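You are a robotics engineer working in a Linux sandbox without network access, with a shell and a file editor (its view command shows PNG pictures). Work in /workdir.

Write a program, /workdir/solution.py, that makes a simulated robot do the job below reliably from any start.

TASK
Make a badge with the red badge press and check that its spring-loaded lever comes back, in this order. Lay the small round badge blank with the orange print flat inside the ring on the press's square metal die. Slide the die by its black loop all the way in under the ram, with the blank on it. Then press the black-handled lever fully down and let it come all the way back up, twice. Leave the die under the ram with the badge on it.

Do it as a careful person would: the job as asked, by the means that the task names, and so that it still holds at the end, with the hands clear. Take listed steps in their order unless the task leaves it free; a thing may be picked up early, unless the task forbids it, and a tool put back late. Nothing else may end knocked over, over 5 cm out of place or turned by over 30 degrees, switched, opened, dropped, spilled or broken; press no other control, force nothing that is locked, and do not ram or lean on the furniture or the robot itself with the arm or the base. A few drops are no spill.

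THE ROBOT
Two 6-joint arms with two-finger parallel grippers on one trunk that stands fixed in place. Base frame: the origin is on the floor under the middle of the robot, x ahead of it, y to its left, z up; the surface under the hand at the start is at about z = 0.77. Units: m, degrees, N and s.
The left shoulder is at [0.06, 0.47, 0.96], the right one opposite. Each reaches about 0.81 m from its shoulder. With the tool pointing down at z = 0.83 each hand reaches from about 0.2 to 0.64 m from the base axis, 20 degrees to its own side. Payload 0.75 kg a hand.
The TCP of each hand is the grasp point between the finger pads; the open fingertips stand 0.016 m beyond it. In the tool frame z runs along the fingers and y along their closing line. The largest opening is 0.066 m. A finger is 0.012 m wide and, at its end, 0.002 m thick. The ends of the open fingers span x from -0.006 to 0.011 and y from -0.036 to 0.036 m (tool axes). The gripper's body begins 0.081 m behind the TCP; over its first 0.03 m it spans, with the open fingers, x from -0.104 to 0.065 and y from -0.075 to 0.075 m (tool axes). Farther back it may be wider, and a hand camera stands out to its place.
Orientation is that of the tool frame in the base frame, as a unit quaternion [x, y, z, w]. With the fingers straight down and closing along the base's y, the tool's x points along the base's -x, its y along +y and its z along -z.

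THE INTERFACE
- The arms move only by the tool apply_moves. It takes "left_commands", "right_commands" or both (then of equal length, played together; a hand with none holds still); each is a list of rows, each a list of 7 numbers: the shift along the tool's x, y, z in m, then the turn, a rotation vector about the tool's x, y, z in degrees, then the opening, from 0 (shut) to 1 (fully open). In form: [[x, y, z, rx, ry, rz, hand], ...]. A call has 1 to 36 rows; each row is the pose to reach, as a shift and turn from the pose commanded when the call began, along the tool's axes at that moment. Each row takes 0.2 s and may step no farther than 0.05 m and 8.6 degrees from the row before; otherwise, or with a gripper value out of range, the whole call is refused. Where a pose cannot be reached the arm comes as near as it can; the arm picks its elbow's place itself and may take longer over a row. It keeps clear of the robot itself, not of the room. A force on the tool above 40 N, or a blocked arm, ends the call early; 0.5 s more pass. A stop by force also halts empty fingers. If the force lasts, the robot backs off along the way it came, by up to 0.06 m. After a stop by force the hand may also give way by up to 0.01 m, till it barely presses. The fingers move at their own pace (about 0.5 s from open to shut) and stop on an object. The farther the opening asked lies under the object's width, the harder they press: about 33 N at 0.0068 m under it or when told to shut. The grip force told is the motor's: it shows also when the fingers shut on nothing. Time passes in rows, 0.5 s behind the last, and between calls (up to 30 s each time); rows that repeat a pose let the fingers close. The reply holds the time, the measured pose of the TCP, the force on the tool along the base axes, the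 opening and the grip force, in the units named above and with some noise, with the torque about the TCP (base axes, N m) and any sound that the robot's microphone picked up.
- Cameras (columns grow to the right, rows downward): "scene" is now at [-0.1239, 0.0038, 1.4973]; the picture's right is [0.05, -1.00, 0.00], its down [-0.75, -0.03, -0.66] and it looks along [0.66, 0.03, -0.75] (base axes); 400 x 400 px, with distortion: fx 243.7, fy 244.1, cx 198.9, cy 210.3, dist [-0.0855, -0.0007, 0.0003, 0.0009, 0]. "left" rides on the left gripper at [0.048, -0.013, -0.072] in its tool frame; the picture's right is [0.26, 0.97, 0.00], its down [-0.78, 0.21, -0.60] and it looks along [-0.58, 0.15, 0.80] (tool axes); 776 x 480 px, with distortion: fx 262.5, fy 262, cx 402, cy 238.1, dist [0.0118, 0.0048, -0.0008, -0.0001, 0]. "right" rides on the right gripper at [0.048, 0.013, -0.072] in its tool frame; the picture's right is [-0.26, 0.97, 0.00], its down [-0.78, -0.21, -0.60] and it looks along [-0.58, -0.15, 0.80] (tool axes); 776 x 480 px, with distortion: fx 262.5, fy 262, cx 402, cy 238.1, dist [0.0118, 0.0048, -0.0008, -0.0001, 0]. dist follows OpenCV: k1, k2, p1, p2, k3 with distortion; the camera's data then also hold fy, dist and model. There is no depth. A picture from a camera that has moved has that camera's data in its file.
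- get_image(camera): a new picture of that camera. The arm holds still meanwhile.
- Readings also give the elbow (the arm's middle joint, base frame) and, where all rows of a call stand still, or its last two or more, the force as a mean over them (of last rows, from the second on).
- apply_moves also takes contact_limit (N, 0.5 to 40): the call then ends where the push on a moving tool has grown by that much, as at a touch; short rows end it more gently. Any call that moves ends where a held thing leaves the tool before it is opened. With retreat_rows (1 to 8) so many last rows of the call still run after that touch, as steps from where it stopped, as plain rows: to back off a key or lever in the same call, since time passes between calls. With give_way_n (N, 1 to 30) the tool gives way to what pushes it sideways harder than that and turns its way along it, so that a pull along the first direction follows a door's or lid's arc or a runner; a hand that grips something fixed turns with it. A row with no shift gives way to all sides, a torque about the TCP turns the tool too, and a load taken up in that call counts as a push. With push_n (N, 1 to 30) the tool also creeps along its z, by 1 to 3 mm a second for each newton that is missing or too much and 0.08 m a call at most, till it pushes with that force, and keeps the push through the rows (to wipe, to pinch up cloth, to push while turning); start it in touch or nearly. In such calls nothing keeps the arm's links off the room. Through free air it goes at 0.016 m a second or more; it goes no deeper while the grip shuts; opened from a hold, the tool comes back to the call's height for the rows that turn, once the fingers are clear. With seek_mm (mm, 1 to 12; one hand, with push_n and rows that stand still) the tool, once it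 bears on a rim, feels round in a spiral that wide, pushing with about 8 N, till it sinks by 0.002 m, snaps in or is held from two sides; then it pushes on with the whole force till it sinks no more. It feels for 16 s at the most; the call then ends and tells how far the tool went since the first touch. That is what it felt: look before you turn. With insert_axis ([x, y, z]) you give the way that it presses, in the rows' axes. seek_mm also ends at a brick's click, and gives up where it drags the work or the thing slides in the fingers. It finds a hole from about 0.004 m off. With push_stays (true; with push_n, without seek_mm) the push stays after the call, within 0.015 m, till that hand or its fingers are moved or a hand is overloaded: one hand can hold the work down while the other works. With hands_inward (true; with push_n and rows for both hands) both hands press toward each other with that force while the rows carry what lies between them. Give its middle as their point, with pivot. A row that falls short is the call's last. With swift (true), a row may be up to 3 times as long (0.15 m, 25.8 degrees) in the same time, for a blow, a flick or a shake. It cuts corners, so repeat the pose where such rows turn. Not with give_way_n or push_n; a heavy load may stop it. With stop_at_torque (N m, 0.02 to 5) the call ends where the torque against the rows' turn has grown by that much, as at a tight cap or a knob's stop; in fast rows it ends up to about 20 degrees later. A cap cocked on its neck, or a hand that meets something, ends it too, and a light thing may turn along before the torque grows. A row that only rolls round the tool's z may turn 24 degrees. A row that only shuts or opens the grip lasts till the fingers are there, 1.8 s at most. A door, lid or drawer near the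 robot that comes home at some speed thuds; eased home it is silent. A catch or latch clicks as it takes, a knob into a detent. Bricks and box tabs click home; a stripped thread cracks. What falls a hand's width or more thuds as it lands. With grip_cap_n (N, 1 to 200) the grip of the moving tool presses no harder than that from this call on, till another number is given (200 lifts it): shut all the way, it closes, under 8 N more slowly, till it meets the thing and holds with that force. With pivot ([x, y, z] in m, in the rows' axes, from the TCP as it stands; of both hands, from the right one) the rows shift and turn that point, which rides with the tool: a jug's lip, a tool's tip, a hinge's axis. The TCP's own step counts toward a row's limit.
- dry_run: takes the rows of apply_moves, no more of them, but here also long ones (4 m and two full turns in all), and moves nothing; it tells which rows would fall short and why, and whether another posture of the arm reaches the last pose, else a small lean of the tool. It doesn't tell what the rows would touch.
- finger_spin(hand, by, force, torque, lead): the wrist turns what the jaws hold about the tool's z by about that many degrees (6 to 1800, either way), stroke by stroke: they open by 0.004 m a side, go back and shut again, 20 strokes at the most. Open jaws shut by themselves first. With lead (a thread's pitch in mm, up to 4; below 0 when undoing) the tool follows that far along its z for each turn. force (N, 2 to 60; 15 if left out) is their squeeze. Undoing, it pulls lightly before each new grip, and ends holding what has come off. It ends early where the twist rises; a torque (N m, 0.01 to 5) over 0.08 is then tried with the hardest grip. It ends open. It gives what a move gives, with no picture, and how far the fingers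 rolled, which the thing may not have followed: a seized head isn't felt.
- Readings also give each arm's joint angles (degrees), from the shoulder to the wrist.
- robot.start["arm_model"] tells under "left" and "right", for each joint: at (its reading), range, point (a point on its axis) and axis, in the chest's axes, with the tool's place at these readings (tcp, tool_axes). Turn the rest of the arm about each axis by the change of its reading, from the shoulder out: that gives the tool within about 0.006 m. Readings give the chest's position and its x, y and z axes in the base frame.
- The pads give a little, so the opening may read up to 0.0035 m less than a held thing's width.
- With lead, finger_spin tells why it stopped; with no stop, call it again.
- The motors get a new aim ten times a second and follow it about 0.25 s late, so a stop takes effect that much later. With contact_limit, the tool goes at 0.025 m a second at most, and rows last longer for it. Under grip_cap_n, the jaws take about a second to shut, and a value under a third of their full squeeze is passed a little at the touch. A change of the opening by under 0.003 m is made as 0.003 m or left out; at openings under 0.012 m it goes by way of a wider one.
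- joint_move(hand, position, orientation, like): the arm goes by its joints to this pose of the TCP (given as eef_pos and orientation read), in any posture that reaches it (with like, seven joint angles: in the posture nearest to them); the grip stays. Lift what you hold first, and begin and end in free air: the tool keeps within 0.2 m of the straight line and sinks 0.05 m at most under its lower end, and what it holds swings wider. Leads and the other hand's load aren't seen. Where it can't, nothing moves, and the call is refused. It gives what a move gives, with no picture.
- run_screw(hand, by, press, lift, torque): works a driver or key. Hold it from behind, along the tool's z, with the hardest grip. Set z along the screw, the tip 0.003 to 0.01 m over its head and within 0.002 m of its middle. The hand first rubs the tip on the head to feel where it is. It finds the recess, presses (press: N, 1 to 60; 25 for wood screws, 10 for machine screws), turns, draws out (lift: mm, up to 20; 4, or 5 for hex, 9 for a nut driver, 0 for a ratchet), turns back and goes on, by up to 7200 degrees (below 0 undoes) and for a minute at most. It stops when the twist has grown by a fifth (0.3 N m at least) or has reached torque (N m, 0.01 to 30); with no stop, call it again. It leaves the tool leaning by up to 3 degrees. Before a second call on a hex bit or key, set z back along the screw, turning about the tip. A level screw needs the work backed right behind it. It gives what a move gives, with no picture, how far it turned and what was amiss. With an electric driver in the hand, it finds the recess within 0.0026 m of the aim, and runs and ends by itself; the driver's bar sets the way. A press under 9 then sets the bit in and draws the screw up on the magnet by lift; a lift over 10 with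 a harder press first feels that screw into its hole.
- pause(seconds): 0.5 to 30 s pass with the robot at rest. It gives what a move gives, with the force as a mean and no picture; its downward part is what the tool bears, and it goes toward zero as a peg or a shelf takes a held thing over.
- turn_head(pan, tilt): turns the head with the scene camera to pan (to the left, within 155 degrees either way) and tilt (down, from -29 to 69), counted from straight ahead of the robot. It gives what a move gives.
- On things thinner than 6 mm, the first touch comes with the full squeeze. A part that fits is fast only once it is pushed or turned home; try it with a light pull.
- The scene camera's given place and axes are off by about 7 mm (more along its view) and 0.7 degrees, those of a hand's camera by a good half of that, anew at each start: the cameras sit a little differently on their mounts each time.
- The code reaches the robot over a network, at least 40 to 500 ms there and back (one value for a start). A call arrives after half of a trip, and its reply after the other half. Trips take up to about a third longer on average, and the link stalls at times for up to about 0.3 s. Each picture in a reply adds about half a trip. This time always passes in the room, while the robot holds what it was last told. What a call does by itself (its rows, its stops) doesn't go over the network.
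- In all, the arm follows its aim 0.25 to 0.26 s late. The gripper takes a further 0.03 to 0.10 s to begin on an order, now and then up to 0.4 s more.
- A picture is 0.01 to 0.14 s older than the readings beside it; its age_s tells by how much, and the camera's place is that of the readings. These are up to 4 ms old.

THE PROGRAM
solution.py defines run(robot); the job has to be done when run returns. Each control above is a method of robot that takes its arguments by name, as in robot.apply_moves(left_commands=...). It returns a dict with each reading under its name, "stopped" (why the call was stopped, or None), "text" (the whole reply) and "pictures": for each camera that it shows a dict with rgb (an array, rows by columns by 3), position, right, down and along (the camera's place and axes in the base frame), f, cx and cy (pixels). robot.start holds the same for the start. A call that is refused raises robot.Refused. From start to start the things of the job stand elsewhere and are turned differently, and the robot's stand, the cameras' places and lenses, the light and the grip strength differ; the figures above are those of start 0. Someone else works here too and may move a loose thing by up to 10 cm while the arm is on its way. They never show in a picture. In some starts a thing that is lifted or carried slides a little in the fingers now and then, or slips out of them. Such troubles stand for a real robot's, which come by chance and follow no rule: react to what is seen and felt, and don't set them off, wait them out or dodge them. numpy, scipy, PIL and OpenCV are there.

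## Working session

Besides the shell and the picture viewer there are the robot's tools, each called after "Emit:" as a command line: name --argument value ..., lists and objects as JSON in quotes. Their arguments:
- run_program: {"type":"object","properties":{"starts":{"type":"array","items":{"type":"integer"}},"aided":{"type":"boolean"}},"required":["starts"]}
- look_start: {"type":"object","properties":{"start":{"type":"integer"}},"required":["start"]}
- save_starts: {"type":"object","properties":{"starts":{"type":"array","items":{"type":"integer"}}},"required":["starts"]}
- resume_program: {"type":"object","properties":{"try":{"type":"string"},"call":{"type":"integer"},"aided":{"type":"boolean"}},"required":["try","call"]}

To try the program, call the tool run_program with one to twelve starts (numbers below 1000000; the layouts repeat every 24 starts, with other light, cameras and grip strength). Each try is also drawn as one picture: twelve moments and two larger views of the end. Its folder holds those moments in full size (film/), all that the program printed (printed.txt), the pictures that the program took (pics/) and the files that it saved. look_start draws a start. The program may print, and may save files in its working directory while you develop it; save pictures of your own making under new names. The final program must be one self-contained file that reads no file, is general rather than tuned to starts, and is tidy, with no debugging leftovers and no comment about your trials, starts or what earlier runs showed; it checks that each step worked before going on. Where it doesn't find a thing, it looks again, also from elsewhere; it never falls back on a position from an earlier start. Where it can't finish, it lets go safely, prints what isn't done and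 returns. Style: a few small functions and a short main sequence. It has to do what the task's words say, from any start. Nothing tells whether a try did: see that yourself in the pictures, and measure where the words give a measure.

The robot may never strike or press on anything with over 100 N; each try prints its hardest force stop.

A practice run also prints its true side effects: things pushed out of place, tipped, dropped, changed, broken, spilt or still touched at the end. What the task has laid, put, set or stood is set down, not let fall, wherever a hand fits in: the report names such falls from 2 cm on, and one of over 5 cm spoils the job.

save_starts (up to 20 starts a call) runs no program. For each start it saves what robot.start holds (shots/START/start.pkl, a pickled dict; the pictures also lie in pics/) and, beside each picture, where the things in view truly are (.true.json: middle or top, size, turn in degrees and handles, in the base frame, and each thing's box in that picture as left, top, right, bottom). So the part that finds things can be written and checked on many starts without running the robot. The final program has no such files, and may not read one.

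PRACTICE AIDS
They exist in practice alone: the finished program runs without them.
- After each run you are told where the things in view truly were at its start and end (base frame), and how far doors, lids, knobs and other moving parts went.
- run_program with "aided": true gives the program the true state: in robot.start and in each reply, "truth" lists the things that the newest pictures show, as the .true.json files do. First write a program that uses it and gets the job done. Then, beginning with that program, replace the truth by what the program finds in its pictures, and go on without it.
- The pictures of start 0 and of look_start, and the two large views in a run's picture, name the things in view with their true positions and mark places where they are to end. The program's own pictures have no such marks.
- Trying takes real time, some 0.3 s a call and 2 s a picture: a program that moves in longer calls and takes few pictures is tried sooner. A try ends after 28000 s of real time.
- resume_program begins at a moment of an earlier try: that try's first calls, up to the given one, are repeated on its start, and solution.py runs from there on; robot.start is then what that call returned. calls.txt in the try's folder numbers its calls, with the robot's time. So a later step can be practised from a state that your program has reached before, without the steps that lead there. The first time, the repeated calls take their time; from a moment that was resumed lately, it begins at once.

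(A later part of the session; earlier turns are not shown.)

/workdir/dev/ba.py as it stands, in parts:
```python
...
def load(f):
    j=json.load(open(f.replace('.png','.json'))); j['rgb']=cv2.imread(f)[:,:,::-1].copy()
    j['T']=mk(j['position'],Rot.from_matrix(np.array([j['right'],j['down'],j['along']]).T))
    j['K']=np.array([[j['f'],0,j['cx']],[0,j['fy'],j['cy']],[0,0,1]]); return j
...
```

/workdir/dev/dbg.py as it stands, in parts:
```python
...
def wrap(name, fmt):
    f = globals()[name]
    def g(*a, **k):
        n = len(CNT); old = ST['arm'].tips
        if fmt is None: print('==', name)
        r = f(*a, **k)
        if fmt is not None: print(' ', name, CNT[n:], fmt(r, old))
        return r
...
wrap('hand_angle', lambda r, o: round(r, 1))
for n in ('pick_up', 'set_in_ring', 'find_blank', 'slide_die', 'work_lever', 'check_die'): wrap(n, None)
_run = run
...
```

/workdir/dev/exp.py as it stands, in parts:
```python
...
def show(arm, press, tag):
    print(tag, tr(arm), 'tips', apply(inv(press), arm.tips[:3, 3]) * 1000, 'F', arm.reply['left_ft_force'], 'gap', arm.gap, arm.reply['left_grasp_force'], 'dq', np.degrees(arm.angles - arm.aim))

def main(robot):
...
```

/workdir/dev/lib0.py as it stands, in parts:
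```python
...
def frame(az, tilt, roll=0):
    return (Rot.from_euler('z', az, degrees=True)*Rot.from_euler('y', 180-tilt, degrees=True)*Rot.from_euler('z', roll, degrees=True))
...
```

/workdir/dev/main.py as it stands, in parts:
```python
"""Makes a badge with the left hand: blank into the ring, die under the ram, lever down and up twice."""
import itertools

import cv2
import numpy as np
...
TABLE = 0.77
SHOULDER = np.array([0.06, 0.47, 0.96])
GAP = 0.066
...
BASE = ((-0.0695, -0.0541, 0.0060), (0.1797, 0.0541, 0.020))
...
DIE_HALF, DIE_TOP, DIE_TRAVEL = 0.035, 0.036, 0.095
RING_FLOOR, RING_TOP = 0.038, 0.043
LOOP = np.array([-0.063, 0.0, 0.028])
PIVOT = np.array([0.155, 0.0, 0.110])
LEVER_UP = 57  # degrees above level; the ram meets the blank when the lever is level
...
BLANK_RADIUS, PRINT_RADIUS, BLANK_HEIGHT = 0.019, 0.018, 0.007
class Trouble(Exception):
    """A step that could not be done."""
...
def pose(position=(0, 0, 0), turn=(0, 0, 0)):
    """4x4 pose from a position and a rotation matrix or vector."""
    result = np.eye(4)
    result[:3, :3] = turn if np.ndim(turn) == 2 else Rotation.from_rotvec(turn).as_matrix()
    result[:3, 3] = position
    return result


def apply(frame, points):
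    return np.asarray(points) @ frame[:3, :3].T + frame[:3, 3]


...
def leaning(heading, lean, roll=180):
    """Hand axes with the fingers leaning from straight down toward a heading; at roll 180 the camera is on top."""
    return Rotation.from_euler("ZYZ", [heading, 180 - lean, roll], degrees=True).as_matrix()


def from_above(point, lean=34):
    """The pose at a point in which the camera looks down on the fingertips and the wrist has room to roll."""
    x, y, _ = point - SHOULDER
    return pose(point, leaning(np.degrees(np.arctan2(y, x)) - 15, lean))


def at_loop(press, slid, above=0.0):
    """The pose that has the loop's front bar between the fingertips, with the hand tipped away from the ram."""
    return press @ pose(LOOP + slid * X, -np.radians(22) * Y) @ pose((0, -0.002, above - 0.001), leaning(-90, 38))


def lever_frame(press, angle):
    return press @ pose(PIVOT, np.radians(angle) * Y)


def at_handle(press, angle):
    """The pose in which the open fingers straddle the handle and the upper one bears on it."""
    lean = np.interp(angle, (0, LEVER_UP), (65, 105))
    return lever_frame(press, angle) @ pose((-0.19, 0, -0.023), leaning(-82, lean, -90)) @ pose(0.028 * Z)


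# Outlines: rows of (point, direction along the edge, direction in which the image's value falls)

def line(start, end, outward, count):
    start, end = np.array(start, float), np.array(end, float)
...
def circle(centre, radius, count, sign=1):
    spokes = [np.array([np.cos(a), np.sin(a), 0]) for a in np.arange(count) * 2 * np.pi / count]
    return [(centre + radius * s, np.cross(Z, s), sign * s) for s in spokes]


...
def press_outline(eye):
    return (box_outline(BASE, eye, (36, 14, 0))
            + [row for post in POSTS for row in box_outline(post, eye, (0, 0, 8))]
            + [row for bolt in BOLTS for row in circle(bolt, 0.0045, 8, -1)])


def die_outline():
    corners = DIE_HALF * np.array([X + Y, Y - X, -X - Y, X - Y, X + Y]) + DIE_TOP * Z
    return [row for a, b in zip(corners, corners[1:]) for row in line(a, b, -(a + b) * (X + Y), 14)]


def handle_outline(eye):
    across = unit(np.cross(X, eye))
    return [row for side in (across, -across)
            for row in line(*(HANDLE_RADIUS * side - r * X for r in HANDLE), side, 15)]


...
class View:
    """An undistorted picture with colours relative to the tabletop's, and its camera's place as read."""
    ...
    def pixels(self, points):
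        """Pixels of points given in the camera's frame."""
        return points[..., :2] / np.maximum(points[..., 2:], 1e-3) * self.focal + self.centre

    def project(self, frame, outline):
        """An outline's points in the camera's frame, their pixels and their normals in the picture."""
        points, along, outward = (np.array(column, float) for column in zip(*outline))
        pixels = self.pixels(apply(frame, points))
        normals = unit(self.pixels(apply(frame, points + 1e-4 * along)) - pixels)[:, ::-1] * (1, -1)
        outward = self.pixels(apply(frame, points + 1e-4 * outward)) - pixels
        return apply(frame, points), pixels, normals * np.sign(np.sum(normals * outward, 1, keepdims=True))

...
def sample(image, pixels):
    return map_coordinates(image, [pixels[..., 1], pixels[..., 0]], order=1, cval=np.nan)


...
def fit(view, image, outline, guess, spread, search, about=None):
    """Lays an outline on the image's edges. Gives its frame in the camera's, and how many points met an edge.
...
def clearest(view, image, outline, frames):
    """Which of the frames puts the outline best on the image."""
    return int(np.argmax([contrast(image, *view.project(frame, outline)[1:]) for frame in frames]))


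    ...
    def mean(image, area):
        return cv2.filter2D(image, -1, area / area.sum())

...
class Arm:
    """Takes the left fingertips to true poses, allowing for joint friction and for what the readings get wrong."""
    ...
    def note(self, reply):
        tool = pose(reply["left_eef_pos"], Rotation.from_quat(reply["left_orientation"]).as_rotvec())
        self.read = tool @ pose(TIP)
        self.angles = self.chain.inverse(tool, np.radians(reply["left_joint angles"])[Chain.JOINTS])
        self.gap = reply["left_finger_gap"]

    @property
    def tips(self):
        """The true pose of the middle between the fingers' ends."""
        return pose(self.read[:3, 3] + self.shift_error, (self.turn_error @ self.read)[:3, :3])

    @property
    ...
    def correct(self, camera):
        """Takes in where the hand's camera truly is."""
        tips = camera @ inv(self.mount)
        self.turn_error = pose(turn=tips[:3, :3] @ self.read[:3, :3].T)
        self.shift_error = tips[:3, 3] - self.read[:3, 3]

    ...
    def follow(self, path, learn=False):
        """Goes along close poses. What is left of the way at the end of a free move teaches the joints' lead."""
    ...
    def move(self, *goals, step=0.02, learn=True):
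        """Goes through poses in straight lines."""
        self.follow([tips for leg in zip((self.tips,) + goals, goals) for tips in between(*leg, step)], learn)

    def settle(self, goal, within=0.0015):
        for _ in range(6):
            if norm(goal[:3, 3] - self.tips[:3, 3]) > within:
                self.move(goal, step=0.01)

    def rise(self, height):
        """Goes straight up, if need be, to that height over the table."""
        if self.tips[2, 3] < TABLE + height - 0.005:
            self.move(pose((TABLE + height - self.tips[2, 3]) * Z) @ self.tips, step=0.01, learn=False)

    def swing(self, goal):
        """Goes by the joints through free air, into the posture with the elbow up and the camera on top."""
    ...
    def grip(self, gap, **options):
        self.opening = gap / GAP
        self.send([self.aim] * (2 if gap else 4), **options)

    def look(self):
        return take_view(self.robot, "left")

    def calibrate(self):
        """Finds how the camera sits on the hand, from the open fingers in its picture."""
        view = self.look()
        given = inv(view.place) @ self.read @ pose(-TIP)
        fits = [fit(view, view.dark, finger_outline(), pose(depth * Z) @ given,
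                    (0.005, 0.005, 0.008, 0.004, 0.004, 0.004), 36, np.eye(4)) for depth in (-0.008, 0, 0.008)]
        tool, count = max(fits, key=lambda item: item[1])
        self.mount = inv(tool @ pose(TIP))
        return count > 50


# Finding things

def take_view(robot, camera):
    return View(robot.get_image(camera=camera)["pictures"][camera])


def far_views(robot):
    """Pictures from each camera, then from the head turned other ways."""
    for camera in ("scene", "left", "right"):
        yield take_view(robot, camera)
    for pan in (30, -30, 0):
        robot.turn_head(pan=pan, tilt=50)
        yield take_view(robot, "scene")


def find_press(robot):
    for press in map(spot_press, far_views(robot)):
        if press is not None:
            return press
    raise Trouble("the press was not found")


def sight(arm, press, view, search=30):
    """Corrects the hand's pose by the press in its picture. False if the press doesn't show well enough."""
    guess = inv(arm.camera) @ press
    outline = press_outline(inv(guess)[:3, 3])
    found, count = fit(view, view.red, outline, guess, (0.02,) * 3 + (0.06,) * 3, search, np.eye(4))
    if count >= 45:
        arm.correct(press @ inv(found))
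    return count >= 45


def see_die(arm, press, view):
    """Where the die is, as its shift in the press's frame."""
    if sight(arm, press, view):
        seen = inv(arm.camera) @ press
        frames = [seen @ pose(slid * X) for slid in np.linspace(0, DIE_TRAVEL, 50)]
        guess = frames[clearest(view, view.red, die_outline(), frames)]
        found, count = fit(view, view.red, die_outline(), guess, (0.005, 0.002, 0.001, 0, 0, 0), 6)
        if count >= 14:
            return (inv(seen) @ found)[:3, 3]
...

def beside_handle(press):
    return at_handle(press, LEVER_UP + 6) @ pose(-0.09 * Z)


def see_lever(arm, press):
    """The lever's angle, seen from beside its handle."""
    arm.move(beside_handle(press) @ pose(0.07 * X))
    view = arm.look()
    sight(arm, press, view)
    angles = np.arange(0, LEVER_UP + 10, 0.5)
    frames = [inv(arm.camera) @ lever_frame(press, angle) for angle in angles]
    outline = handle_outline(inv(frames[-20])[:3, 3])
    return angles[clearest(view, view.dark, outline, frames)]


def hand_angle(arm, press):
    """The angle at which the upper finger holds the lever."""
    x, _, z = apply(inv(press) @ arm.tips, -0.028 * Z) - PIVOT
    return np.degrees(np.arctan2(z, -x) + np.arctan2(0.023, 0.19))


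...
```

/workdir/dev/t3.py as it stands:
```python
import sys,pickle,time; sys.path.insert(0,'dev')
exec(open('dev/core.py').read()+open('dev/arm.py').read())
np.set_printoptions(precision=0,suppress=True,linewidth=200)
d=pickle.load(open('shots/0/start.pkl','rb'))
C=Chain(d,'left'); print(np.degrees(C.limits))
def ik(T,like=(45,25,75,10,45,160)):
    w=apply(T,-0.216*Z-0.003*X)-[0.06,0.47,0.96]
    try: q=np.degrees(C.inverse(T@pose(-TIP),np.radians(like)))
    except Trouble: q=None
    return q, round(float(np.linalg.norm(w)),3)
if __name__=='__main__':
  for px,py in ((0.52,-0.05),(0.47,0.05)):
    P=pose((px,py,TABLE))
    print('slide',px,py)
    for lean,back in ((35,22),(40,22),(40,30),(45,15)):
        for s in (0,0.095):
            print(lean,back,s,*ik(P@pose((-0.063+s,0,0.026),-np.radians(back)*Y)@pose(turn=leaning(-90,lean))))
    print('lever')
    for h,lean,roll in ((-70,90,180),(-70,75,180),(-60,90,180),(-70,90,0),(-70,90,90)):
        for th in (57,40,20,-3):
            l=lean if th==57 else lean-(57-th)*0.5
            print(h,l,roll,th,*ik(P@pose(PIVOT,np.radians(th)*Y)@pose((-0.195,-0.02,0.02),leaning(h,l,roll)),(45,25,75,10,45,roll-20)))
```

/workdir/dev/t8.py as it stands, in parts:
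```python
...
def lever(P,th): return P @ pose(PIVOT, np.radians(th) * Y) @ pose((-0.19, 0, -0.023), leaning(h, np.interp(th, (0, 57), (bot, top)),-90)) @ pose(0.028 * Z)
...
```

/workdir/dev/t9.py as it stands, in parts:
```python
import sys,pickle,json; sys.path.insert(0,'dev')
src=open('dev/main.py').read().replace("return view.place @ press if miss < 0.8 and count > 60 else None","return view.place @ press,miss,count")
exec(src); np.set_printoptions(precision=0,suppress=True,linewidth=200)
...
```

View /workdir/runs/007_start2/film.png

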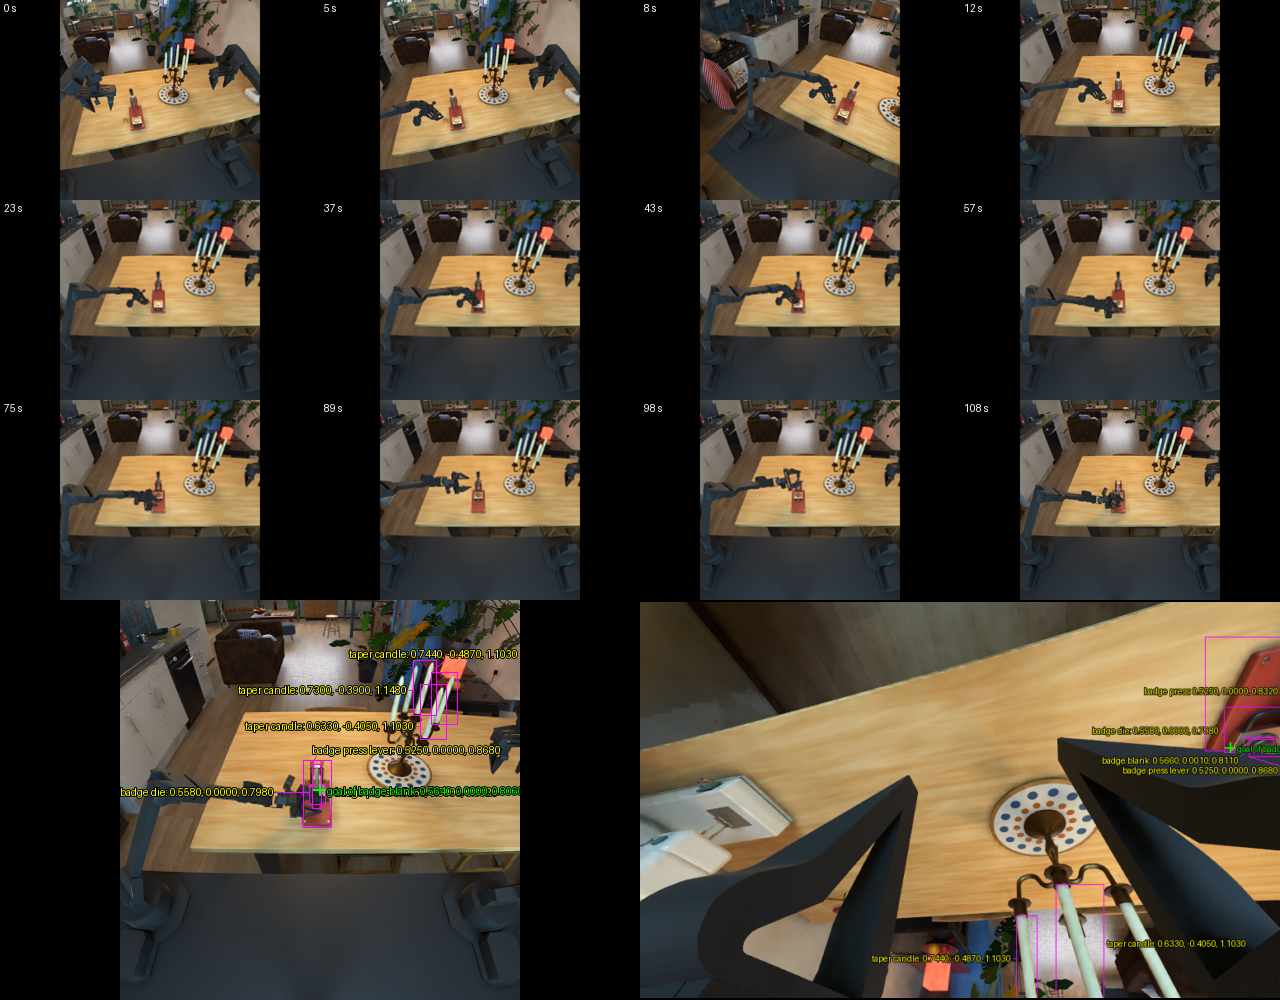

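```bash
cd /workdir && python3 - <<'E'
import json,glob,pickle,numpy as np
f=sorted(glob.glob('shots/2/pics/*scene*.true.json'))[0]
T=json.load(open(f))
for t in (T if isinstance(T,list) else T.get('things',T)):
    if 'badge' in str(t.get('name')): print(t)
L=pickle.load(open('runs/007_start2/log.pkl','rb'))
print([t for t in L[20][1]['truth'] if 'badge' in t['name']])
E
grep -h -o "F \[[^]]*\]" runs/00[5-7]*/printed.txt | python3 -c "
import sys,numpy as np
F=np.array([[float(x) for x in l.strip()[3:-1].split()] for l in sys.stdin]); n=np.linalg.norm(F,axis=1); print(np.sort(n)[-15:].round(), len(n))"
grep -h "stopped" runs/*/printed.txt | cut -c1-260 | head -20
```

```text
{'name': 'badge blank', 'centre': [0.518, 0.092, 0.774], 'size': [0.038, 0.038, 0.007], 'yaw': 12.0, 'tilt': 0, 'foot_top_z': [0.77, 0.777], 'box': [126, 236, 135, 244]}
{'name': 'badge die', 'top': [0.47, 0.0, 0.806], 'size': [0.044, 0.044], 'yaw': -90.0}
{'name': 'badge die', 'centre': [0.464, 0.0, 0.798], 'handles': [[0.407, 0.0, 0.798]], 'moves': 'slides', 'axis': [1.0, 0.0, 0.0], 'now': 0.0, 'shut_open': [0.0, 0.095], 'box': [144, 232, 164, 256]}
{'name': 'badge press lever', 'centre': [0.559, 0.0, 0.955], 'handles': [[0.527, 0.0, 1.031]], 'moves': 'turns', 'axis': [0.0, -1.0, 0.0], 'pivot': [0.625, 0.0, 0.88], 'now': -0.0, 'shut_open': [0.0, 60.0], 'box': [138, 177, 153, 212]}
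[{'name': 'badge blank', 'centre': [0.566, 0.001, 0.811], 'size': [0.038, 0.038, 0.007], 'yaw': 3.0, 'tilt': 0, 'foot_top_z': [0.808, 0.815]}, {'name': 'badge die', 'top': [0.565, 0.0, 0.806], 'size': [0.044, 0.044], 'yaw': -90.0}, {'name': 'badge die', 'centre': [0.559, 0.0, 0.798], 'handles': [[0.502, 0.0, 0.798]], 'moves': 'slides', 'axis': [1.0, 0.0, 0.0], 'now': 0.095, 'shut_open': [0.0, 0.095]}, {'name': 'badge press lever', 'centre': [0.559, 0.0, 0.955], 'handles': [[0.527, 0.0, 1.031]], 'moves': 'turns', 'axis': [0.0, -1.0, 0.0], 'pivot': [0.625, 0.0, 0.88], 'now': -0.0, 'shut_open': [0.0, 60.0]}, {'name': 'badge press', 'centre': [0.525, 0.0, 0.832], 'size': [0.11, 0.25, 0.125], 'yaw': -90.0, 'tilt': 0, 'foot_top_z': [0.77, 0.895]}]
== jm (0.4, 0.05, 0.98) [ 0.0872  0.9962 -0.      0.    ] ['stopped', 'text', 'time_s', 'left_eef_pos', 'left_orientation', 'left_ft_force', 'left_wrist_torque', 'left_finger_gap', 'left_grasp_force', 'left_joint angles', 'left_elbow', 'right_eef_pos', 'right_
== img ['stopped', 'text', 'taken', 'truth', 'pictures'] ['left']
== jm (0.4, 0.0, 0.9) [0.     0.9914 0.     0.1305] ['stopped', 'text', 'time_s', 'left_eef_pos', 'left_orientation', 'left_ft_force', 'left_wrist_torque', 'left_finger_gap', 'left_grasp_force', 'left_joint angles', 'left_elbow', 'right_eef_pos', 'right_orient
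== img ['stopped', 'text', 'taken', 'truth', 'pictures'] ['left']
== img ['stopped', 'text', 'taken', 'truth', 'pictures'] ['scene']
== jm (0.42, 0.15, 0.92) [ 0.3736  0.902  -0.0828  0.2   ] ['stopped', 'text', 'time_s', 'left_eef_pos', 'left_orientation', 'left_ft_force', 'left_wrist_torque', 'left_finger_gap', 'left_grasp_force', 'left_joint angles', 'left_elbow', 'right_eef_pos', 'right
== img ['stopped', 'text', 'taken', 'truth', 'pictures'] ['left']
== jm (0.53, 0.16, 0.9) [ 0.6744  0.6744 -0.2126  0.2126] ['stopped', 'text', 'time_s', 'left_eef_pos', 'left_orientation', 'left_ft_force', 'left_wrist_torque', 'left_finger_gap', 'left_grasp_force', 'left_joint angles', 'left_elbow', 'right_eef_pos', 'right_
== img ['stopped', 'text', 'taken', 'truth', 'pictures'] ['left']
== jm (0.4, -0.2, 0.95) [-0.25   0.933  0.067  0.25 ] ['stopped', 'text', 'time_s', 'left_eef_pos', 'left_orientation', 'left_ft_force', 'left_wrist_torque', 'left_finger_gap', 'left_grasp_force', 'left_joint angles', 'left_elbow', 'right_eef_pos', 'right_orie
== img ['stopped', 'text', 'taken', 'truth', 'pictures'] ['right']
== img ['stopped', 'text', 'taken', 'truth', 'pictures'] ['scene']
== mv ['stopped', 'text', 'time_s', 'left_eef_pos', 'left_orientation', 'left_ft_force', 'left_mean force', 'left_wrist_torque', 'left_finger_gap', 'left_grasp_force', 'left_joint angles', 'left_elbow', 'right_eef_pos', 'right_orientation', 'right_ft_force', '
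== dry ['stopped', 'text', 'every row is in reach', 'truth', 'pictures'] []
stopped in row 2 (left hand): the force on the tool passed its limit at 40 N (the readings are from after the stop); the commanded pose is now the measured one
stopped in row 8 (left hand): the force on the tool passed its limit at 40 N (the readings are from after the stop); the commanded pose is now the measured one
   t 108 tips [-23.1 -31.6  86.2] gap 66.0 F [-3.  1.  2.] TRUE slid 94.3 lever 55.4 blank [96.3  1.  41. ] tilt 1 stopped in row 2 (left hand): the force on the tool passed its limit at 40 N (the readings are from after the stop); the commanded pose is now th
    raise Trouble(f"the arm was stopped ({reply['stopped']})")
<run_path>.Trouble: the arm was stopped (stopped in row 2 (left hand): the force on the tool passed its limit at 40 N (the readings are from after the stop); the commanded pose is now the measured one)Traceback (most recent call last):
  File "<string>", line 3, in <module>
    F=np.array([[float(x) for x in l.strip()[3:-1].split()] for l in sys.stdin]); n=np.linalg.norm(F,axis=1); print(np.sort(n)[-15:].round(), len(n))
                 ~~~~~^^^
ValueError: could not convert string to float: '-7.5,'
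```

```bash
cd /workdir && cat > dev/t10.py <<'E'
import sys,pickle,cv2,numpy as np
sys.path.insert(0,'dev')
from main import *
L=pickle.load(open('runs/007_start2/log.pkl','rb')); e=L[20][1]
v=View(e['picture']); press=e['press']; cam=e['tips']@e['mount']
g=inv(cam)@press
found,c=fit(v,v.red,press_outline(inv(g)[:3,3]),g,(0.02,)*3+(0.06,)*3,30,np.eye(4))
p=e['picture']; K=np.array([[p['f'],0,p['cx']],[0,p['fy'],p['cy']],[0,0,1]])
im=cv2.resize(cv2.undistort(p['rgb'],K,np.array(p['dist']))[...,::-1].copy(),None,fx=2,fy=2,interpolation=cv2.INTER_CUBIC)
for px in v.project(found,press_outline(inv(found)[:3,3]))[1]: cv2.circle(im,tuple((px*2+.5).astype(int)),2,(0,255,0),-1)
for a,col in((57,(255,255,0)),(60,(0,255,255))):
    fr=found@lever_frame(np.eye(4),a)
    for px in v.project(fr,handle_outline(inv(fr)[:3,3]))[1]: cv2.circle(im,tuple((px*2+.5).astype(int)),2,col,-1)
cv2.imwrite('dev/o.png',im)
E
python3 dev/t10.py
```

```text
(no output)
```

View /workdir/dev/o.png

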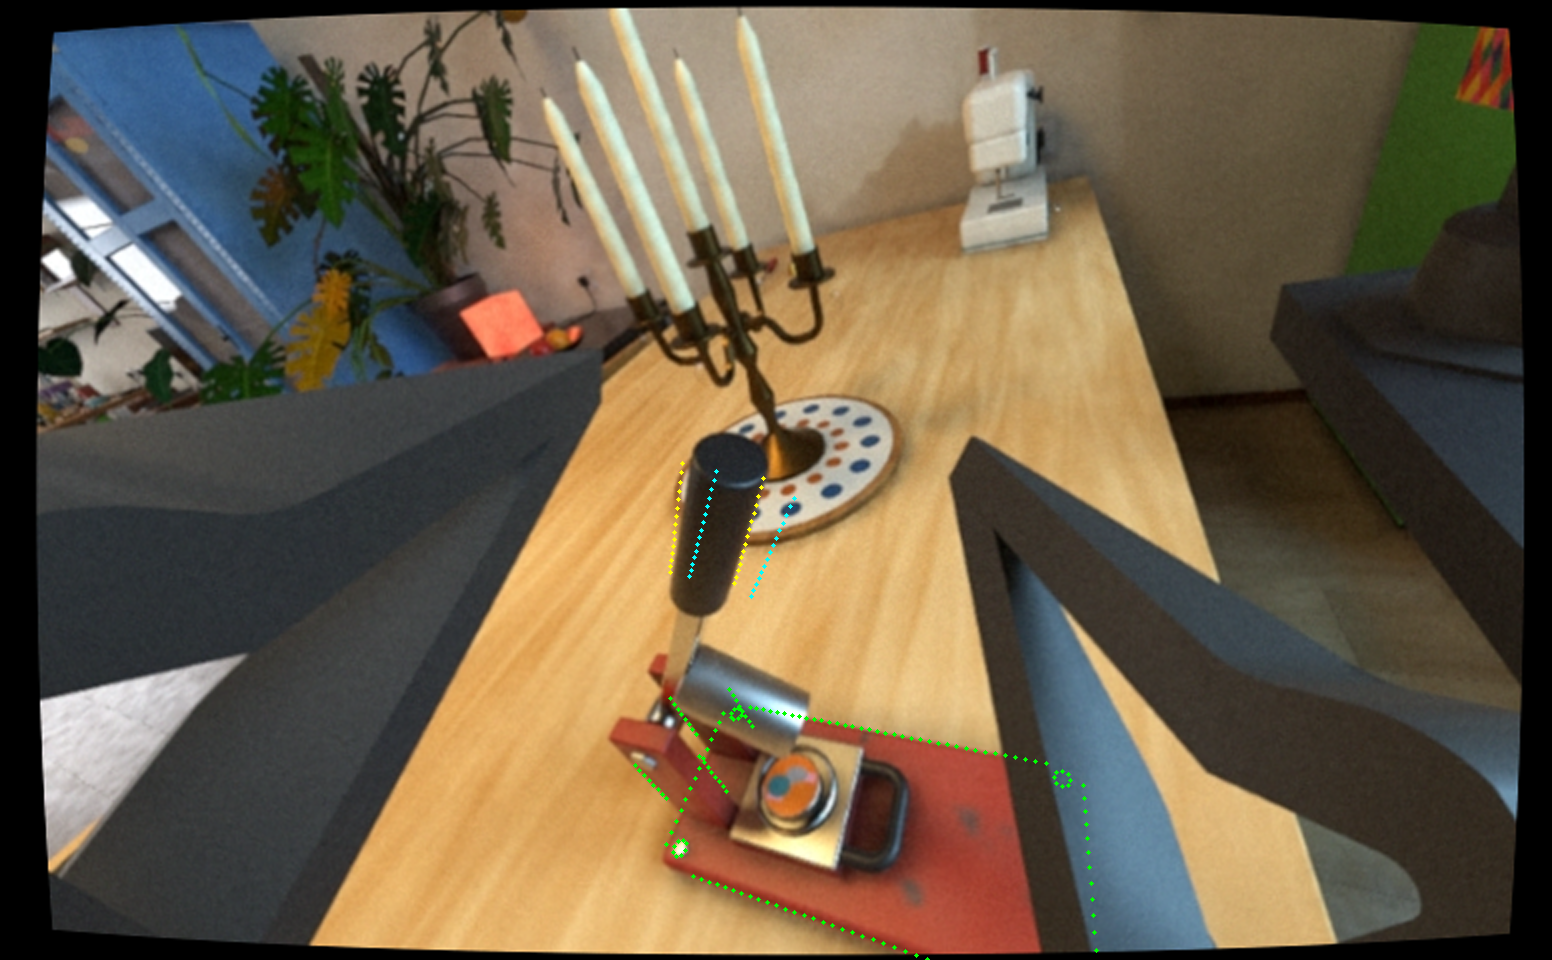

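```bash
cd /workdir && cat > dev/t11.py <<'E'
import sys,pickle,cv2,numpy as np,glob
sys.path.insert(0,'dev')
from main import *
np.set_printoptions(precision=2,suppress=True,linewidth=200)
tiles=[]
for r in sys.argv[1:]:
    L=pickle.load(open(f'runs/{r}/log.pkl','rb'))
    for i,(k,e) in enumerate(L):
        if k!='look' or e.get('camera')!='left' or e.get('press') is None: continue
        v=View(e['picture']); cam=e['tips']@e['mount']; press=e['press']
        T=e['truth'] or []
        b=[t for t in T if t['name']=='badge blank']
        pts={'ring':apply(press,(0,0,0.040))}
        if b: pts['blank']=np.array(b[0]['centre'])+0.0033*Z
        for n,p in pts.items():
            f,c=fit(v,v.orange,circle(np.zeros(3),PRINT_RADIUS,40),inv(cam)@pose(p),(0.05,0.05,0.02,0,0,0),30)
            inner=np.array([q[0] for rr in (0.2,0.4,0.6,0.8) for q in circle(np.zeros(3),PRINT_RADIUS*rr,int(30*rr))])
            px=v.pixels(apply(f,inner)); o=sample(v.orange,px)
            if not np.isfinite(o).all(): continue
            print(r,i,n,round(c),((cam@f)[:3,3]-p)*1000,'orange pct',np.percentile(o,[5,25,50,75,95]))
E
python3 dev/t11.py 007_start7 007_start2 007_start11
```

```text
007_start7 2 ring 25 [-14.95  29.31  42.94] orange pct [-0.08 -0.06 -0.06 -0.04 -0.04]
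007_start7 2 blank 23 [0.93 0.01 0.28] orange pct [-0.35 -0.04  0.03  0.26  0.31]
007_start7 3 ring 23 [-2.57 30.06 54.29] orange pct [-0.07 -0.06 -0.06 -0.05 -0.04]
007_start7 3 blank 23 [12.92 -2.34 -0.79] orange pct [-0.36 -0.07  0.02  0.28  0.32]
007_start7 5 ring 23 [-6.   27.76 52.47] orange pct [-0.06 -0.05 -0.04 -0.03 -0.02]
007_start7 5 blank 28 [14.92 -2.65 -4.5 ] orange pct [-0.94 -0.3   0.26  0.32  0.33]
007_start7 10 ring 29 [ 1.23 16.69 44.09] orange pct [-0.08 -0.07 -0.05 -0.03 -0.02]
007_start7 11 ring 26 [ 0.41 12.26 49.34] orange pct [-0.08 -0.05 -0.03 -0.02 -0.01]
007_start7 11 blank 16 [13.05  0.53 -3.37] orange pct [-0.7  -0.22 -0.2   0.36  0.37]
007_start7 12 ring 26 [-1.01 11.2  41.32] orange pct [-0.08 -0.05 -0.03 -0.    0.01]
007_start2 2 ring 22 [-4.9  19.01 52.94] orange pct [-0.05 -0.04 -0.03 -0.02 -0.01]
007_start2 2 blank 16 [-2.74  3.42 11.74] orange pct [-0.18 -0.11 -0.01  0.2   0.26]
007_start2 3 ring 25 [-6.54 26.29 51.18] orange pct [-0.05 -0.04 -0.03 -0.02 -0.01]
007_start2 3 blank 8 [-7.26 18.7  -3.18] orange pct [-0.05  0.04  0.06  0.23  0.26]
007_start2 5 ring 25 [-6.01 26.88 50.67] orange pct [-0.05 -0.03 -0.03 -0.02 -0.01]
007_start2 5 blank 8 [-8.54 20.07  5.24] orange pct [-0.03  0.04  0.06  0.24  0.27]
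007_start2 10 ring 8 [ 4.91 20.71 28.72] orange pct [-0.25 -0.19 -0.15 -0.1  -0.  ]
007_start2 10 blank 24 [ 7.9  10.68 -0.46] orange pct [-1.03 -0.38  0.3   0.35  0.37]
007_start2 11 ring 12 [ 9.94 25.54 31.01] orange pct [-0.35 -0.25 -0.19 -0.16 -0.02]
007_start2 11 blank 28 [ 8.04 11.88  0.16] orange pct [-1.34 -0.41  0.3   0.36  0.37]
007_start2 12 ring 7 [8.66 7.77 3.73] orange pct [-0.47 -0.32 -0.23 -0.15 -0.12]
007_start2 12 blank 6 [  0.05 -16.22  -7.16] orange pct [-0.01  0.01  0.03  0.04  0.26]
007_start2 13 ring 27 [-2.52  3.83 24.72] orange pct [-0.73 -0.13  0.34  0.37  0.39]
007_start2 13 blank 27 [ 8.46 12.22  2.52] orange pct [-0.73 -0.13  0.34  0.37  0.39]
007_start2 14 ring 34 [ 1.33  0.09 18.82] orange pct [-0.74 -0.15  0.34  0.37  0.39]
007_start2 14 blank 35 [8.31 6.48 2.49] orange pct [-0.74 -0.15  0.34  0.37  0.39]
007_start2 15 ring 30 [1.93 0.8  9.01] orange pct [-0.75 -0.15  0.34  0.37  0.4 ]
007_start2 15 blank 30 [8.93 6.18 2.72] orange pct [-0.75 -0.15  0.34  0.37  0.4 ]
007_start2 16 ring 29 [0.33 0.13 6.28] orange pct [-1.34 -0.44  0.32  0.36  0.37]
007_start2 16 blank 29 [7.33 5.52 2.  ] orange pct [-1.34 -0.44  0.32  0.36  0.37]
007_start2 17 ring 21 [ 3.53  7.86 10.75] orange pct [-1.   -0.22 -0.07  0.16  0.36]
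007_start2 17 blank 21 [10.44 13.27  6.54] orange pct [-1.   -0.22 -0.07  0.15  0.36]
007_start2 18 ring 23 [0.76 4.04 7.94] orange pct [-1.01 -0.35  0.12  0.28  0.36]
007_start2 18 blank 24 [7.59 9.52 3.81] orange pct [-1.01 -0.35  0.1   0.28  0.35]
007_start2 19 ring 4 [ 4.79 -0.85 -4.04] orange pct [-0.06 -0.04 -0.02 -0.    0.01]
007_start2 19 blank 31 [ 1.8  -0.36 12.43] orange pct [-1.63 -0.45  0.31  0.36  0.38]
007_start2 20 ring 6 [ 2.5  17.14 -0.91] orange pct [-0.01  0.    0.02  0.04  0.06]
007_start2 20 blank 31 [ 0.6  16.91  2.28] orange pct [-0.73 -0.25  0.15  0.29  0.31]
007_start11 2 ring 24 [-7.   14.62 46.65] orange pct [-0.05 -0.03 -0.02 -0.02 -0.01]
007_start11 2 blank 19 [ -4.2    6.87 -16.5 ] orange pct [-1.03 -0.16  0.03  0.28  0.29]
007_start11 3 ring 28 [-7.35 31.11 53.06] orange pct [-0.05 -0.03 -0.03 -0.02 -0.01]
007_start11 3 blank 22 [ 2.53 17.99 -2.59] orange pct [-1.03 -0.2   0.02  0.27  0.29]
007_start11 5 ring 26 [-5.26 28.7  52.66] orange pct [-0.04 -0.04 -0.03 -0.02 -0.01]
007_start11 5 blank 23 [ 1.1  21.84 -4.46] orange pct [-1.04 -0.17  0.02  0.29  0.31]
007_start11 10 ring 28 [ 0.65 15.38 43.07] orange pct [-0.08 -0.06 -0.05 -0.03 -0.02]
007_start11 11 ring 24 [ 1.08  9.18 50.88] orange pct [-0.1  -0.07 -0.04 -0.02 -0.01]
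007_start11 12 ring 24 [ 1.    7.74 42.06] orange pct [-0.14 -0.1  -0.05 -0.02 -0.01]
```

```bash
cd /workdir && cp dev/main.py dev/main_v1.py && python3 - <<'E'
s=open('dev/main.py').read()
head=s[:s.index('# Finding things')]
head=head.replace("import itertools\n","import itertools\nfrom contextlib import suppress\n")
head=head.replace('''        self.gap = reply["left_finger_gap"]

''','''        self.gap = reply["left_finger_gap"]

    @property
    def holds_blank(self):
        return self.opening == 0 and abs(self.gap - 2 * BLANK_RADIUS) < 0.005

''')
head=head.replace('''    def calibrate(self):
        """Finds how the camera sits on the hand, from the open fingers in its picture."""
        view = self.look()
''','''    def calibrate(self, view):
        """Finds how the camera sits on the hand, from the open fingers in its picture. False if they don't show."""
''')
head=head.replace('''def at_handle(press, angle):''','''def at_handle(press, angle=LEVER_UP + 6):''')
head=head.replace('''

# Outlines: rows''','''

def beside_handle(press):
    return at_handle(press) @ pose(-0.09 * Z)


def lookout(press):
    """A pose high over the table from which the hand's camera sees the press and the table left of it."""
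    return from_above(apply(press, (-0.06, 0.17, 0.25)))


def hover(press, place, height):
    """The pose over a place from which to take the blank: square to the press if near it, leaning more if far out."""
    x, y, z = apply(inv(press), place)
    if abs(y) < 0.088 and (x > 0.04 or z < DIE_TOP):
        return press @ pose((x, y, z + height), leaning(-85, 38))
    return from_above(place + height * Z, 34 if norm((place - SHOULDER)[:2]) < 0.68 else 41)


# Outlines: rows''')
tail='''# Finding things

def take_view(robot, camera):
    return View(robot.get_image(camera=camera)["pictures"][camera])


def far_views(robot, *cameras):
    """Pictures from these cameras, then from the head turned other ways."""
    for camera in cameras:
        yield take_view(robot, camera)
    for pan in (30, -30, 0):
        robot.turn_head(pan=pan, tilt=50)
        yield take_view(robot, "scene")


def find_press(robot):
    for press in map(spot_press, far_views(robot, "scene", "left", "right")):
        if press is not None:
            return press
    raise Trouble("the press was not found")


def sight(arm, press, view):
    """Corrects the hand's pose by the press in its picture. False if the press doesn't show well enough."""
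    guess = inv(arm.camera) @ press
    outline = press_outline(inv(guess)[:3, 3])
    found, count = fit(view, view.red, outline, guess, (0.02,) * 3 + (0.06,) * 3, 50, np.eye(4))
    if count >= 45:
        arm.correct(press @ inv(found))
    return count >= 45


def see_die(arm, press, view):
    """Where the die is, as its shift in the press's frame."""
    if sight(arm, press, view):
        seen = inv(arm.camera) @ press
        frames = [seen @ pose(slid * X) for slid in np.linspace(0, DIE_TRAVEL, 50)]
        guess = frames[clearest(view, view.red, die_outline(), frames)]
        found, count = fit(view, view.red, die_outline(), guess, (0.005, 0.002, 0.001, 0, 0, 0), 6)
        if count >= 14:
            return (inv(seen) @ found)[:3, 3]
    raise Trouble("the die was not seen")


def see_blank(arm, view, guesses, search):
    """The middle of the blank's orange print, if it shows near one of the guesses, else None."""
    rim, inside = circle(np.zeros(3), PRINT_RADIUS, 40), circle(np.zeros(3), 0.7 * PRINT_RADIUS, 20)
    fits = [fit(view, np.maximum(view.orange, 0), rim, inv(arm.camera) @ pose(guess), (0.05, 0.05, 0.02, 0, 0, 0), search)
            for guess in guesses]
    found, count = max(fits, key=lambda item: item[1])
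    orange = np.mean(sample(view.orange, view.project(found, inside)[1]) > 0.15)
    return (arm.camera @ found)[:3, 3] if count >= 20 and orange > 0.3 else None


def look_for_blank(arm):
    """The blank, if it lies in sight below the hand, on the table or on the press."""
    x, y, _ = arm.camera[:3, 3]
    return see_blank(arm, arm.look(), [(x, y, TABLE + z + BLANK_HEIGHT) for z in (0, BASE[1][2], RING_FLOOR)], 160)


def find_blank(arm, press):
    """Looks closely at what the far views suggest, then over the press and all over the table left of it."""
    arm.move(lookout(press))
    hints = (place for place in map(spot_blank, far_views(arm.robot, "left", "scene"))
             if place is not None and apply(inv(press), place)[1] > 0.03)
    grid = apply(press, [(0, 0.04, DIE_TOP), (0, 0.14, 0), (0.12, 0.14, 0), (0.12, 0.28, 0), (0, 0.28, 0)])
    for place in itertools.chain(hints, grid):
        arm.move(hover(press, place, 0.07))
        blank = look_for_blank(arm)
        if blank is not None:
            return blank
    raise Trouble("the blank was not found")


def ring_offset(arm, press):
    """How far the die is slid in, and how far the blank's print is from where it lies when flat in the ring."""
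    view = arm.look()
    die = see_die(arm, press, view)
    home = apply(press, die + (RING_FLOOR + BLANK_HEIGHT) * Z)
    blank = see_blank(arm, view, [home, home + 0.012 * Z], 40)
    if blank is None:
        raise Trouble("the blank was not seen at the die")
    return die[0], blank - home


def lies_in_ring(arm, press):
    arm.move(from_above(apply(press, (0, 0, 0.08))))
    _, offset = ring_offset(arm, press)
    return norm(offset[:2]) < 0.0035 and abs(offset[2]) < 0.006


def is_loaded(arm, press):
    """Looks under the ram from the side: is the die all the way in? The blank has to be in its ring."""
    arm.move(press @ pose((0.05, 0.07, 0.10), leaning(-70, 38)))
    slid, offset = ring_offset(arm, press)
    if norm(offset[:2]) > 0.006:
        raise Trouble("the blank has left the ring")
    return slid > DIE_TRAVEL - 0.003


def see_lever(arm, press):
    """The lever's angle, seen from beside its handle."""
    arm.grip(GAP)
    arm.move(beside_handle(press), beside_handle(press) @ pose(0.07 * X))
    view = arm.look()
    sight(arm, press, view)
    angles = np.arange(0, LEVER_UP + 10, 0.5)
    frames = [inv(arm.camera) @ lever_frame(press, angle) for angle in angles]
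    outline = handle_outline(inv(lever_frame(press, LEVER_UP)) @ arm.camera[:, 3])
    return angles[clearest(view, view.dark, outline, frames)]


def hand_angle(arm, press):
    """The angle at which the upper finger holds the lever."""
    x, _, z = apply(inv(press) @ arm.tips, -0.028 * Z) - PIVOT
    return np.degrees(np.arctan2(z, -x) + np.arctan2(0.023, 0.19))


# The steps

def get_ready(arm, press):
    """Brings the hand over the table and learns from its pictures where it and its camera truly are."""
    arm.swing(lookout(press))
    for shift in (0, 0, 0), (0.04, -0.06, -0.08), (0.06, 0, -0.12):
        arm.move(pose(shift) @ lookout(press))
        view = arm.look()
        if arm.calibrate(view) and sight(arm, press, view):
            return
    raise Trouble("the hand's camera did not show the fingers and the press")


def pick_up(arm, press, blank):
    """Closes in on the blank, looking again at each stop, and takes it by its rim."""
    arm.grip(0.056)
    height = 0.07
    for _ in range(6):
        arm.settle(hover(press, blank, height), height / 10)
        before, blank = blank, look_for_blank(arm)
        if blank is None:
            raise Trouble("the blank is no longer where it was")
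        moved = norm((blank - before)[:2])
        if height < 0.07 and moved < 0.004:
            break
        height = 0.015 if moved < 0.03 else 0.07
        arm.rise(blank[2] - TABLE + height)
    arm.settle(hover(press, blank, 0.015))
    on_die = blank[2] > TABLE + DIE_TOP
    arm.settle(hover(press, blank, TABLE + RING_TOP + 0.003 - blank[2] if on_die else -0.002))
    arm.grip(0, grip_cap_n=15)
    if not arm.holds_blank:
        raise Trouble("the fingers missed the blank")


def set_in_ring(arm, press):
    """Carries the blank round the ram, lines it up with the ring and lets go just over the ring's floor."""
    x, y, _ = apply(inv(press), arm.tips[:3, 3])
    way = [(x, max(y, 0.1)), (0, max(y, 0.1)), (0, 0)] if x > 0.04 else [(0, 0)]
    lean, release = np.degrees(np.arccos(-arm.tips[2, 2])), TABLE + RING_TOP + 0.004
    arm.rise(0.063)
    arm.move(*(from_above(apply(press, (x, y, 0.063)), lean) for x, y in way))
    for _ in range(12):
        _, offset = ring_offset(arm, press)
        height, off = arm.tips[2, 3] - release, norm(offset[:2])
        if height < 0.004 and off < 0.002:
            return arm.grip(0.05)
        goal = from_above(np.r_[(arm.tips[:3, 3] - offset)[:2], release], lean)
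        if height < 0.014 and off < 0.0015:
            arm.move(goal, step=0.004, learn=False)
        else:
            arm.settle(pose(0.010 * Z) @ goal, 0.001)
    raise Trouble("the blank could not be lined up with the ring")


def lay_blank(arm, press):
    blank = find_blank(arm, press)
    if norm(apply(inv(press), blank)[:2]) < 0.02 and lies_in_ring(arm, press):
        return
    pick_up(arm, press, blank)
    set_in_ring(arm, press)
    arm.rise(0.08)
    if not lies_in_ring(arm, press):
        raise Trouble("the blank is not flat in the ring")


def slide_die(arm, press):
    """Takes the die by its loop and slides it in against its stop."""
    arm.grip(0.026)
    arm.move(at_loop(press, 0, 0.06))
    slid = see_die(arm, press, arm.look())[0]
    arm.move(at_loop(press, slid, 0.02))
    slid = see_die(arm, press, arm.look())[0]
    arm.settle(at_loop(press, slid, 0.018), 0.002)
    arm.move(at_loop(press, slid), step=0.006, learn=False)
    arm.grip(0, grip_cap_n=10)
    if not 0.005 < arm.gap < 0.015:
        raise Trouble("the fingers missed the loop")
    with suppress(Trouble):  # meeting the stop may end the move
        arm.move(at_loop(press, DIE_TRAVEL + 0.007), step=0.006, learn=False)
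    slid = apply(inv(press), arm.tips[:3, 3])[0] - LOOP[0]
    arm.grip(0.026)
    arm.move(at_loop(press, slid, 0.03), at_loop(press, min(slid, 0.05), 0.06), step=0.01)
    if not is_loaded(arm, press):
        raise Trouble("the die is not all the way in")


def work_lever(arm, press):
    """Presses the handle down until it goes no farther, then eases it up on its spring."""
    def arc(start, end):
        arm.follow([at_handle(press, angle) for angle in np.linspace(start, end, int(abs(end - start) / 3) + 2)[1:]])
        return hand_angle(arm, press)

    arm.move(beside_handle(press), at_handle(press))
    reached = [arc(LEVER_UP + 6, 2)]
    with suppress(Trouble):  # meeting the blank may end the move
        for aim in range(2, -16, -2):
            reached.append(arc(aim, aim - 2))
            if len(reached) > 2 and reached[-3] - reached[-1] < 1.5:
                break
    with suppress(Trouble):
        arc(hand_angle(arm, press), LEVER_UP + 6)
    if min(reached) > 6:
        raise Trouble("the lever did not go fully down")


def check_lever(arm, press, rest):
    if see_lever(arm, press) < rest - 3:
        raise Trouble("the lever did not come all the way back up")


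def finish(arm, press):
    if not is_loaded(arm, press):
        slide_die(arm, press)
    arm.move(lookout(press))


def let_go(arm, press):
    """Puts a held blank back on the table, opens the fingers and draws the hand back along them."""
    if arm.holds_blank:
        with suppress(Trouble):
            arm.rise(0.063)
            arm.move(*(from_above(apply(press, (0, 0.12, z))) for z in (0.063, 0.005)), step=0.01, learn=False)
    with suppress(Trouble):
        arm.grip(min(arm.gap + 0.018, GAP))
        arm.move(arm.tips @ pose(-0.08 * Z), learn=False)


def attempt(step, arm, press, *more):
    """Does a step; after a trouble it lets go and begins that step again, a few times."""
    for left in range(4, -1, -1):
        try:
            return step(arm, press, *more)
        except Trouble as trouble:
            print(f"{step.__name__}: {trouble}")
            let_go(arm, press)
            if not left:
                raise


def run(robot):
    to_do = ["lay the blank in the ring", "slide the die in", "work the lever once", "work it a second time",
             "check the die and take the hand away"]
    try:
        arm, press = Arm(robot), find_press(robot)
        get_ready(arm, press)
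        attempt(lay_blank, arm, press)
        to_do.pop(0)
        attempt(slide_die, arm, press)
        to_do.pop(0)
        rest = attempt(see_lever, arm, press)
        for _ in range(2):
            attempt(work_lever, arm, press)
            attempt(check_lever, arm, press, rest)
            to_do.pop(0)
        attempt(finish, arm, press)
        print("Done: the badge is on the die under the ram, and the lever came back up twice.")
    except (Trouble, robot.Refused) as trouble:
        print(f"Gave up, as {trouble}. Not done: {'; '.join(to_do)}.")
'''
tail=tail.replace("handle_outline(inv(lever_frame(press, LEVER_UP)) @ arm.camera[:, 3])","handle_outline(apply(inv(lever_frame(press, LEVER_UP)), arm.camera[:3, 3]))")
open('dev/main.py','w').write(head+tail)
d=open('dev/dbg.py').read()
d=d.replace("for n in ('pick_up', 'set_in_ring', 'find_blank', 'slide_die', 'work_lever', 'check_die'): wrap(n, None)","for n in ('pick_up', 'set_in_ring', 'find_blank', 'slide_die', 'work_lever', 'is_loaded', 'let_go', 'lies_in_ring'): wrap(n, None)\n_cal = Arm.calibrate\ndef cal(self, view):\n    n = len(CNT); r = _cal(self, view); print('  calibrate', CNT[n:], self.mount[:3, 3] * 1000); return r\nArm.calibrate = cal")
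d=d.replace("    def g(*a, **k):","    @functools.wraps(f)\n    def g(*a, **k):")
open('dev/dbg.py','w').write(d)
E
cat dev/main.py dev/dbg.py > solution.py; python3 -c "import ast;ast.parse(open('solution.py').read())"; sed -n 1,60p dev/t8.py
```

```text
import sys; sys.path.insert(0,'dev')
from t3 import *
top,bot,h=map(float,sys.argv[1:4])
def lever(P,th): return P @ pose(PIVOT, np.radians(th) * Y) @ pose((-0.19, 0, -0.023), leaning(h, np.interp(th, (0, 57), (bot, top)),-90)) @ pose(0.028 * Z)
body=np.array(list(itertools.product((-0.107,0.062),(-0.075,0.075),(-0.097,-0.127))))
for px in (0.47,0.52):
  for py in (-0.05,0,0.05):
    P=pose((px,py,TABLE)); print(px,py)
    for n,Ts in (('lever',[lever(P,63)@pose(-0.12*Z)]+[lever(P,t) for t in (63,45,20,0,-10)]),):
        q=np.array([45,25,75,80,45,60]); o=[]
        for T in Ts:
            qq,w=ik(T,q)
            if qq is not None: q=qq
            o.append(f'{w} {None if qq is None else qq[3:]}')
        print('  ',n,' | '.join(o))
for t in (63,30,0): print(t,apply(lever(np.eye(4),t),body).T*1000)
```

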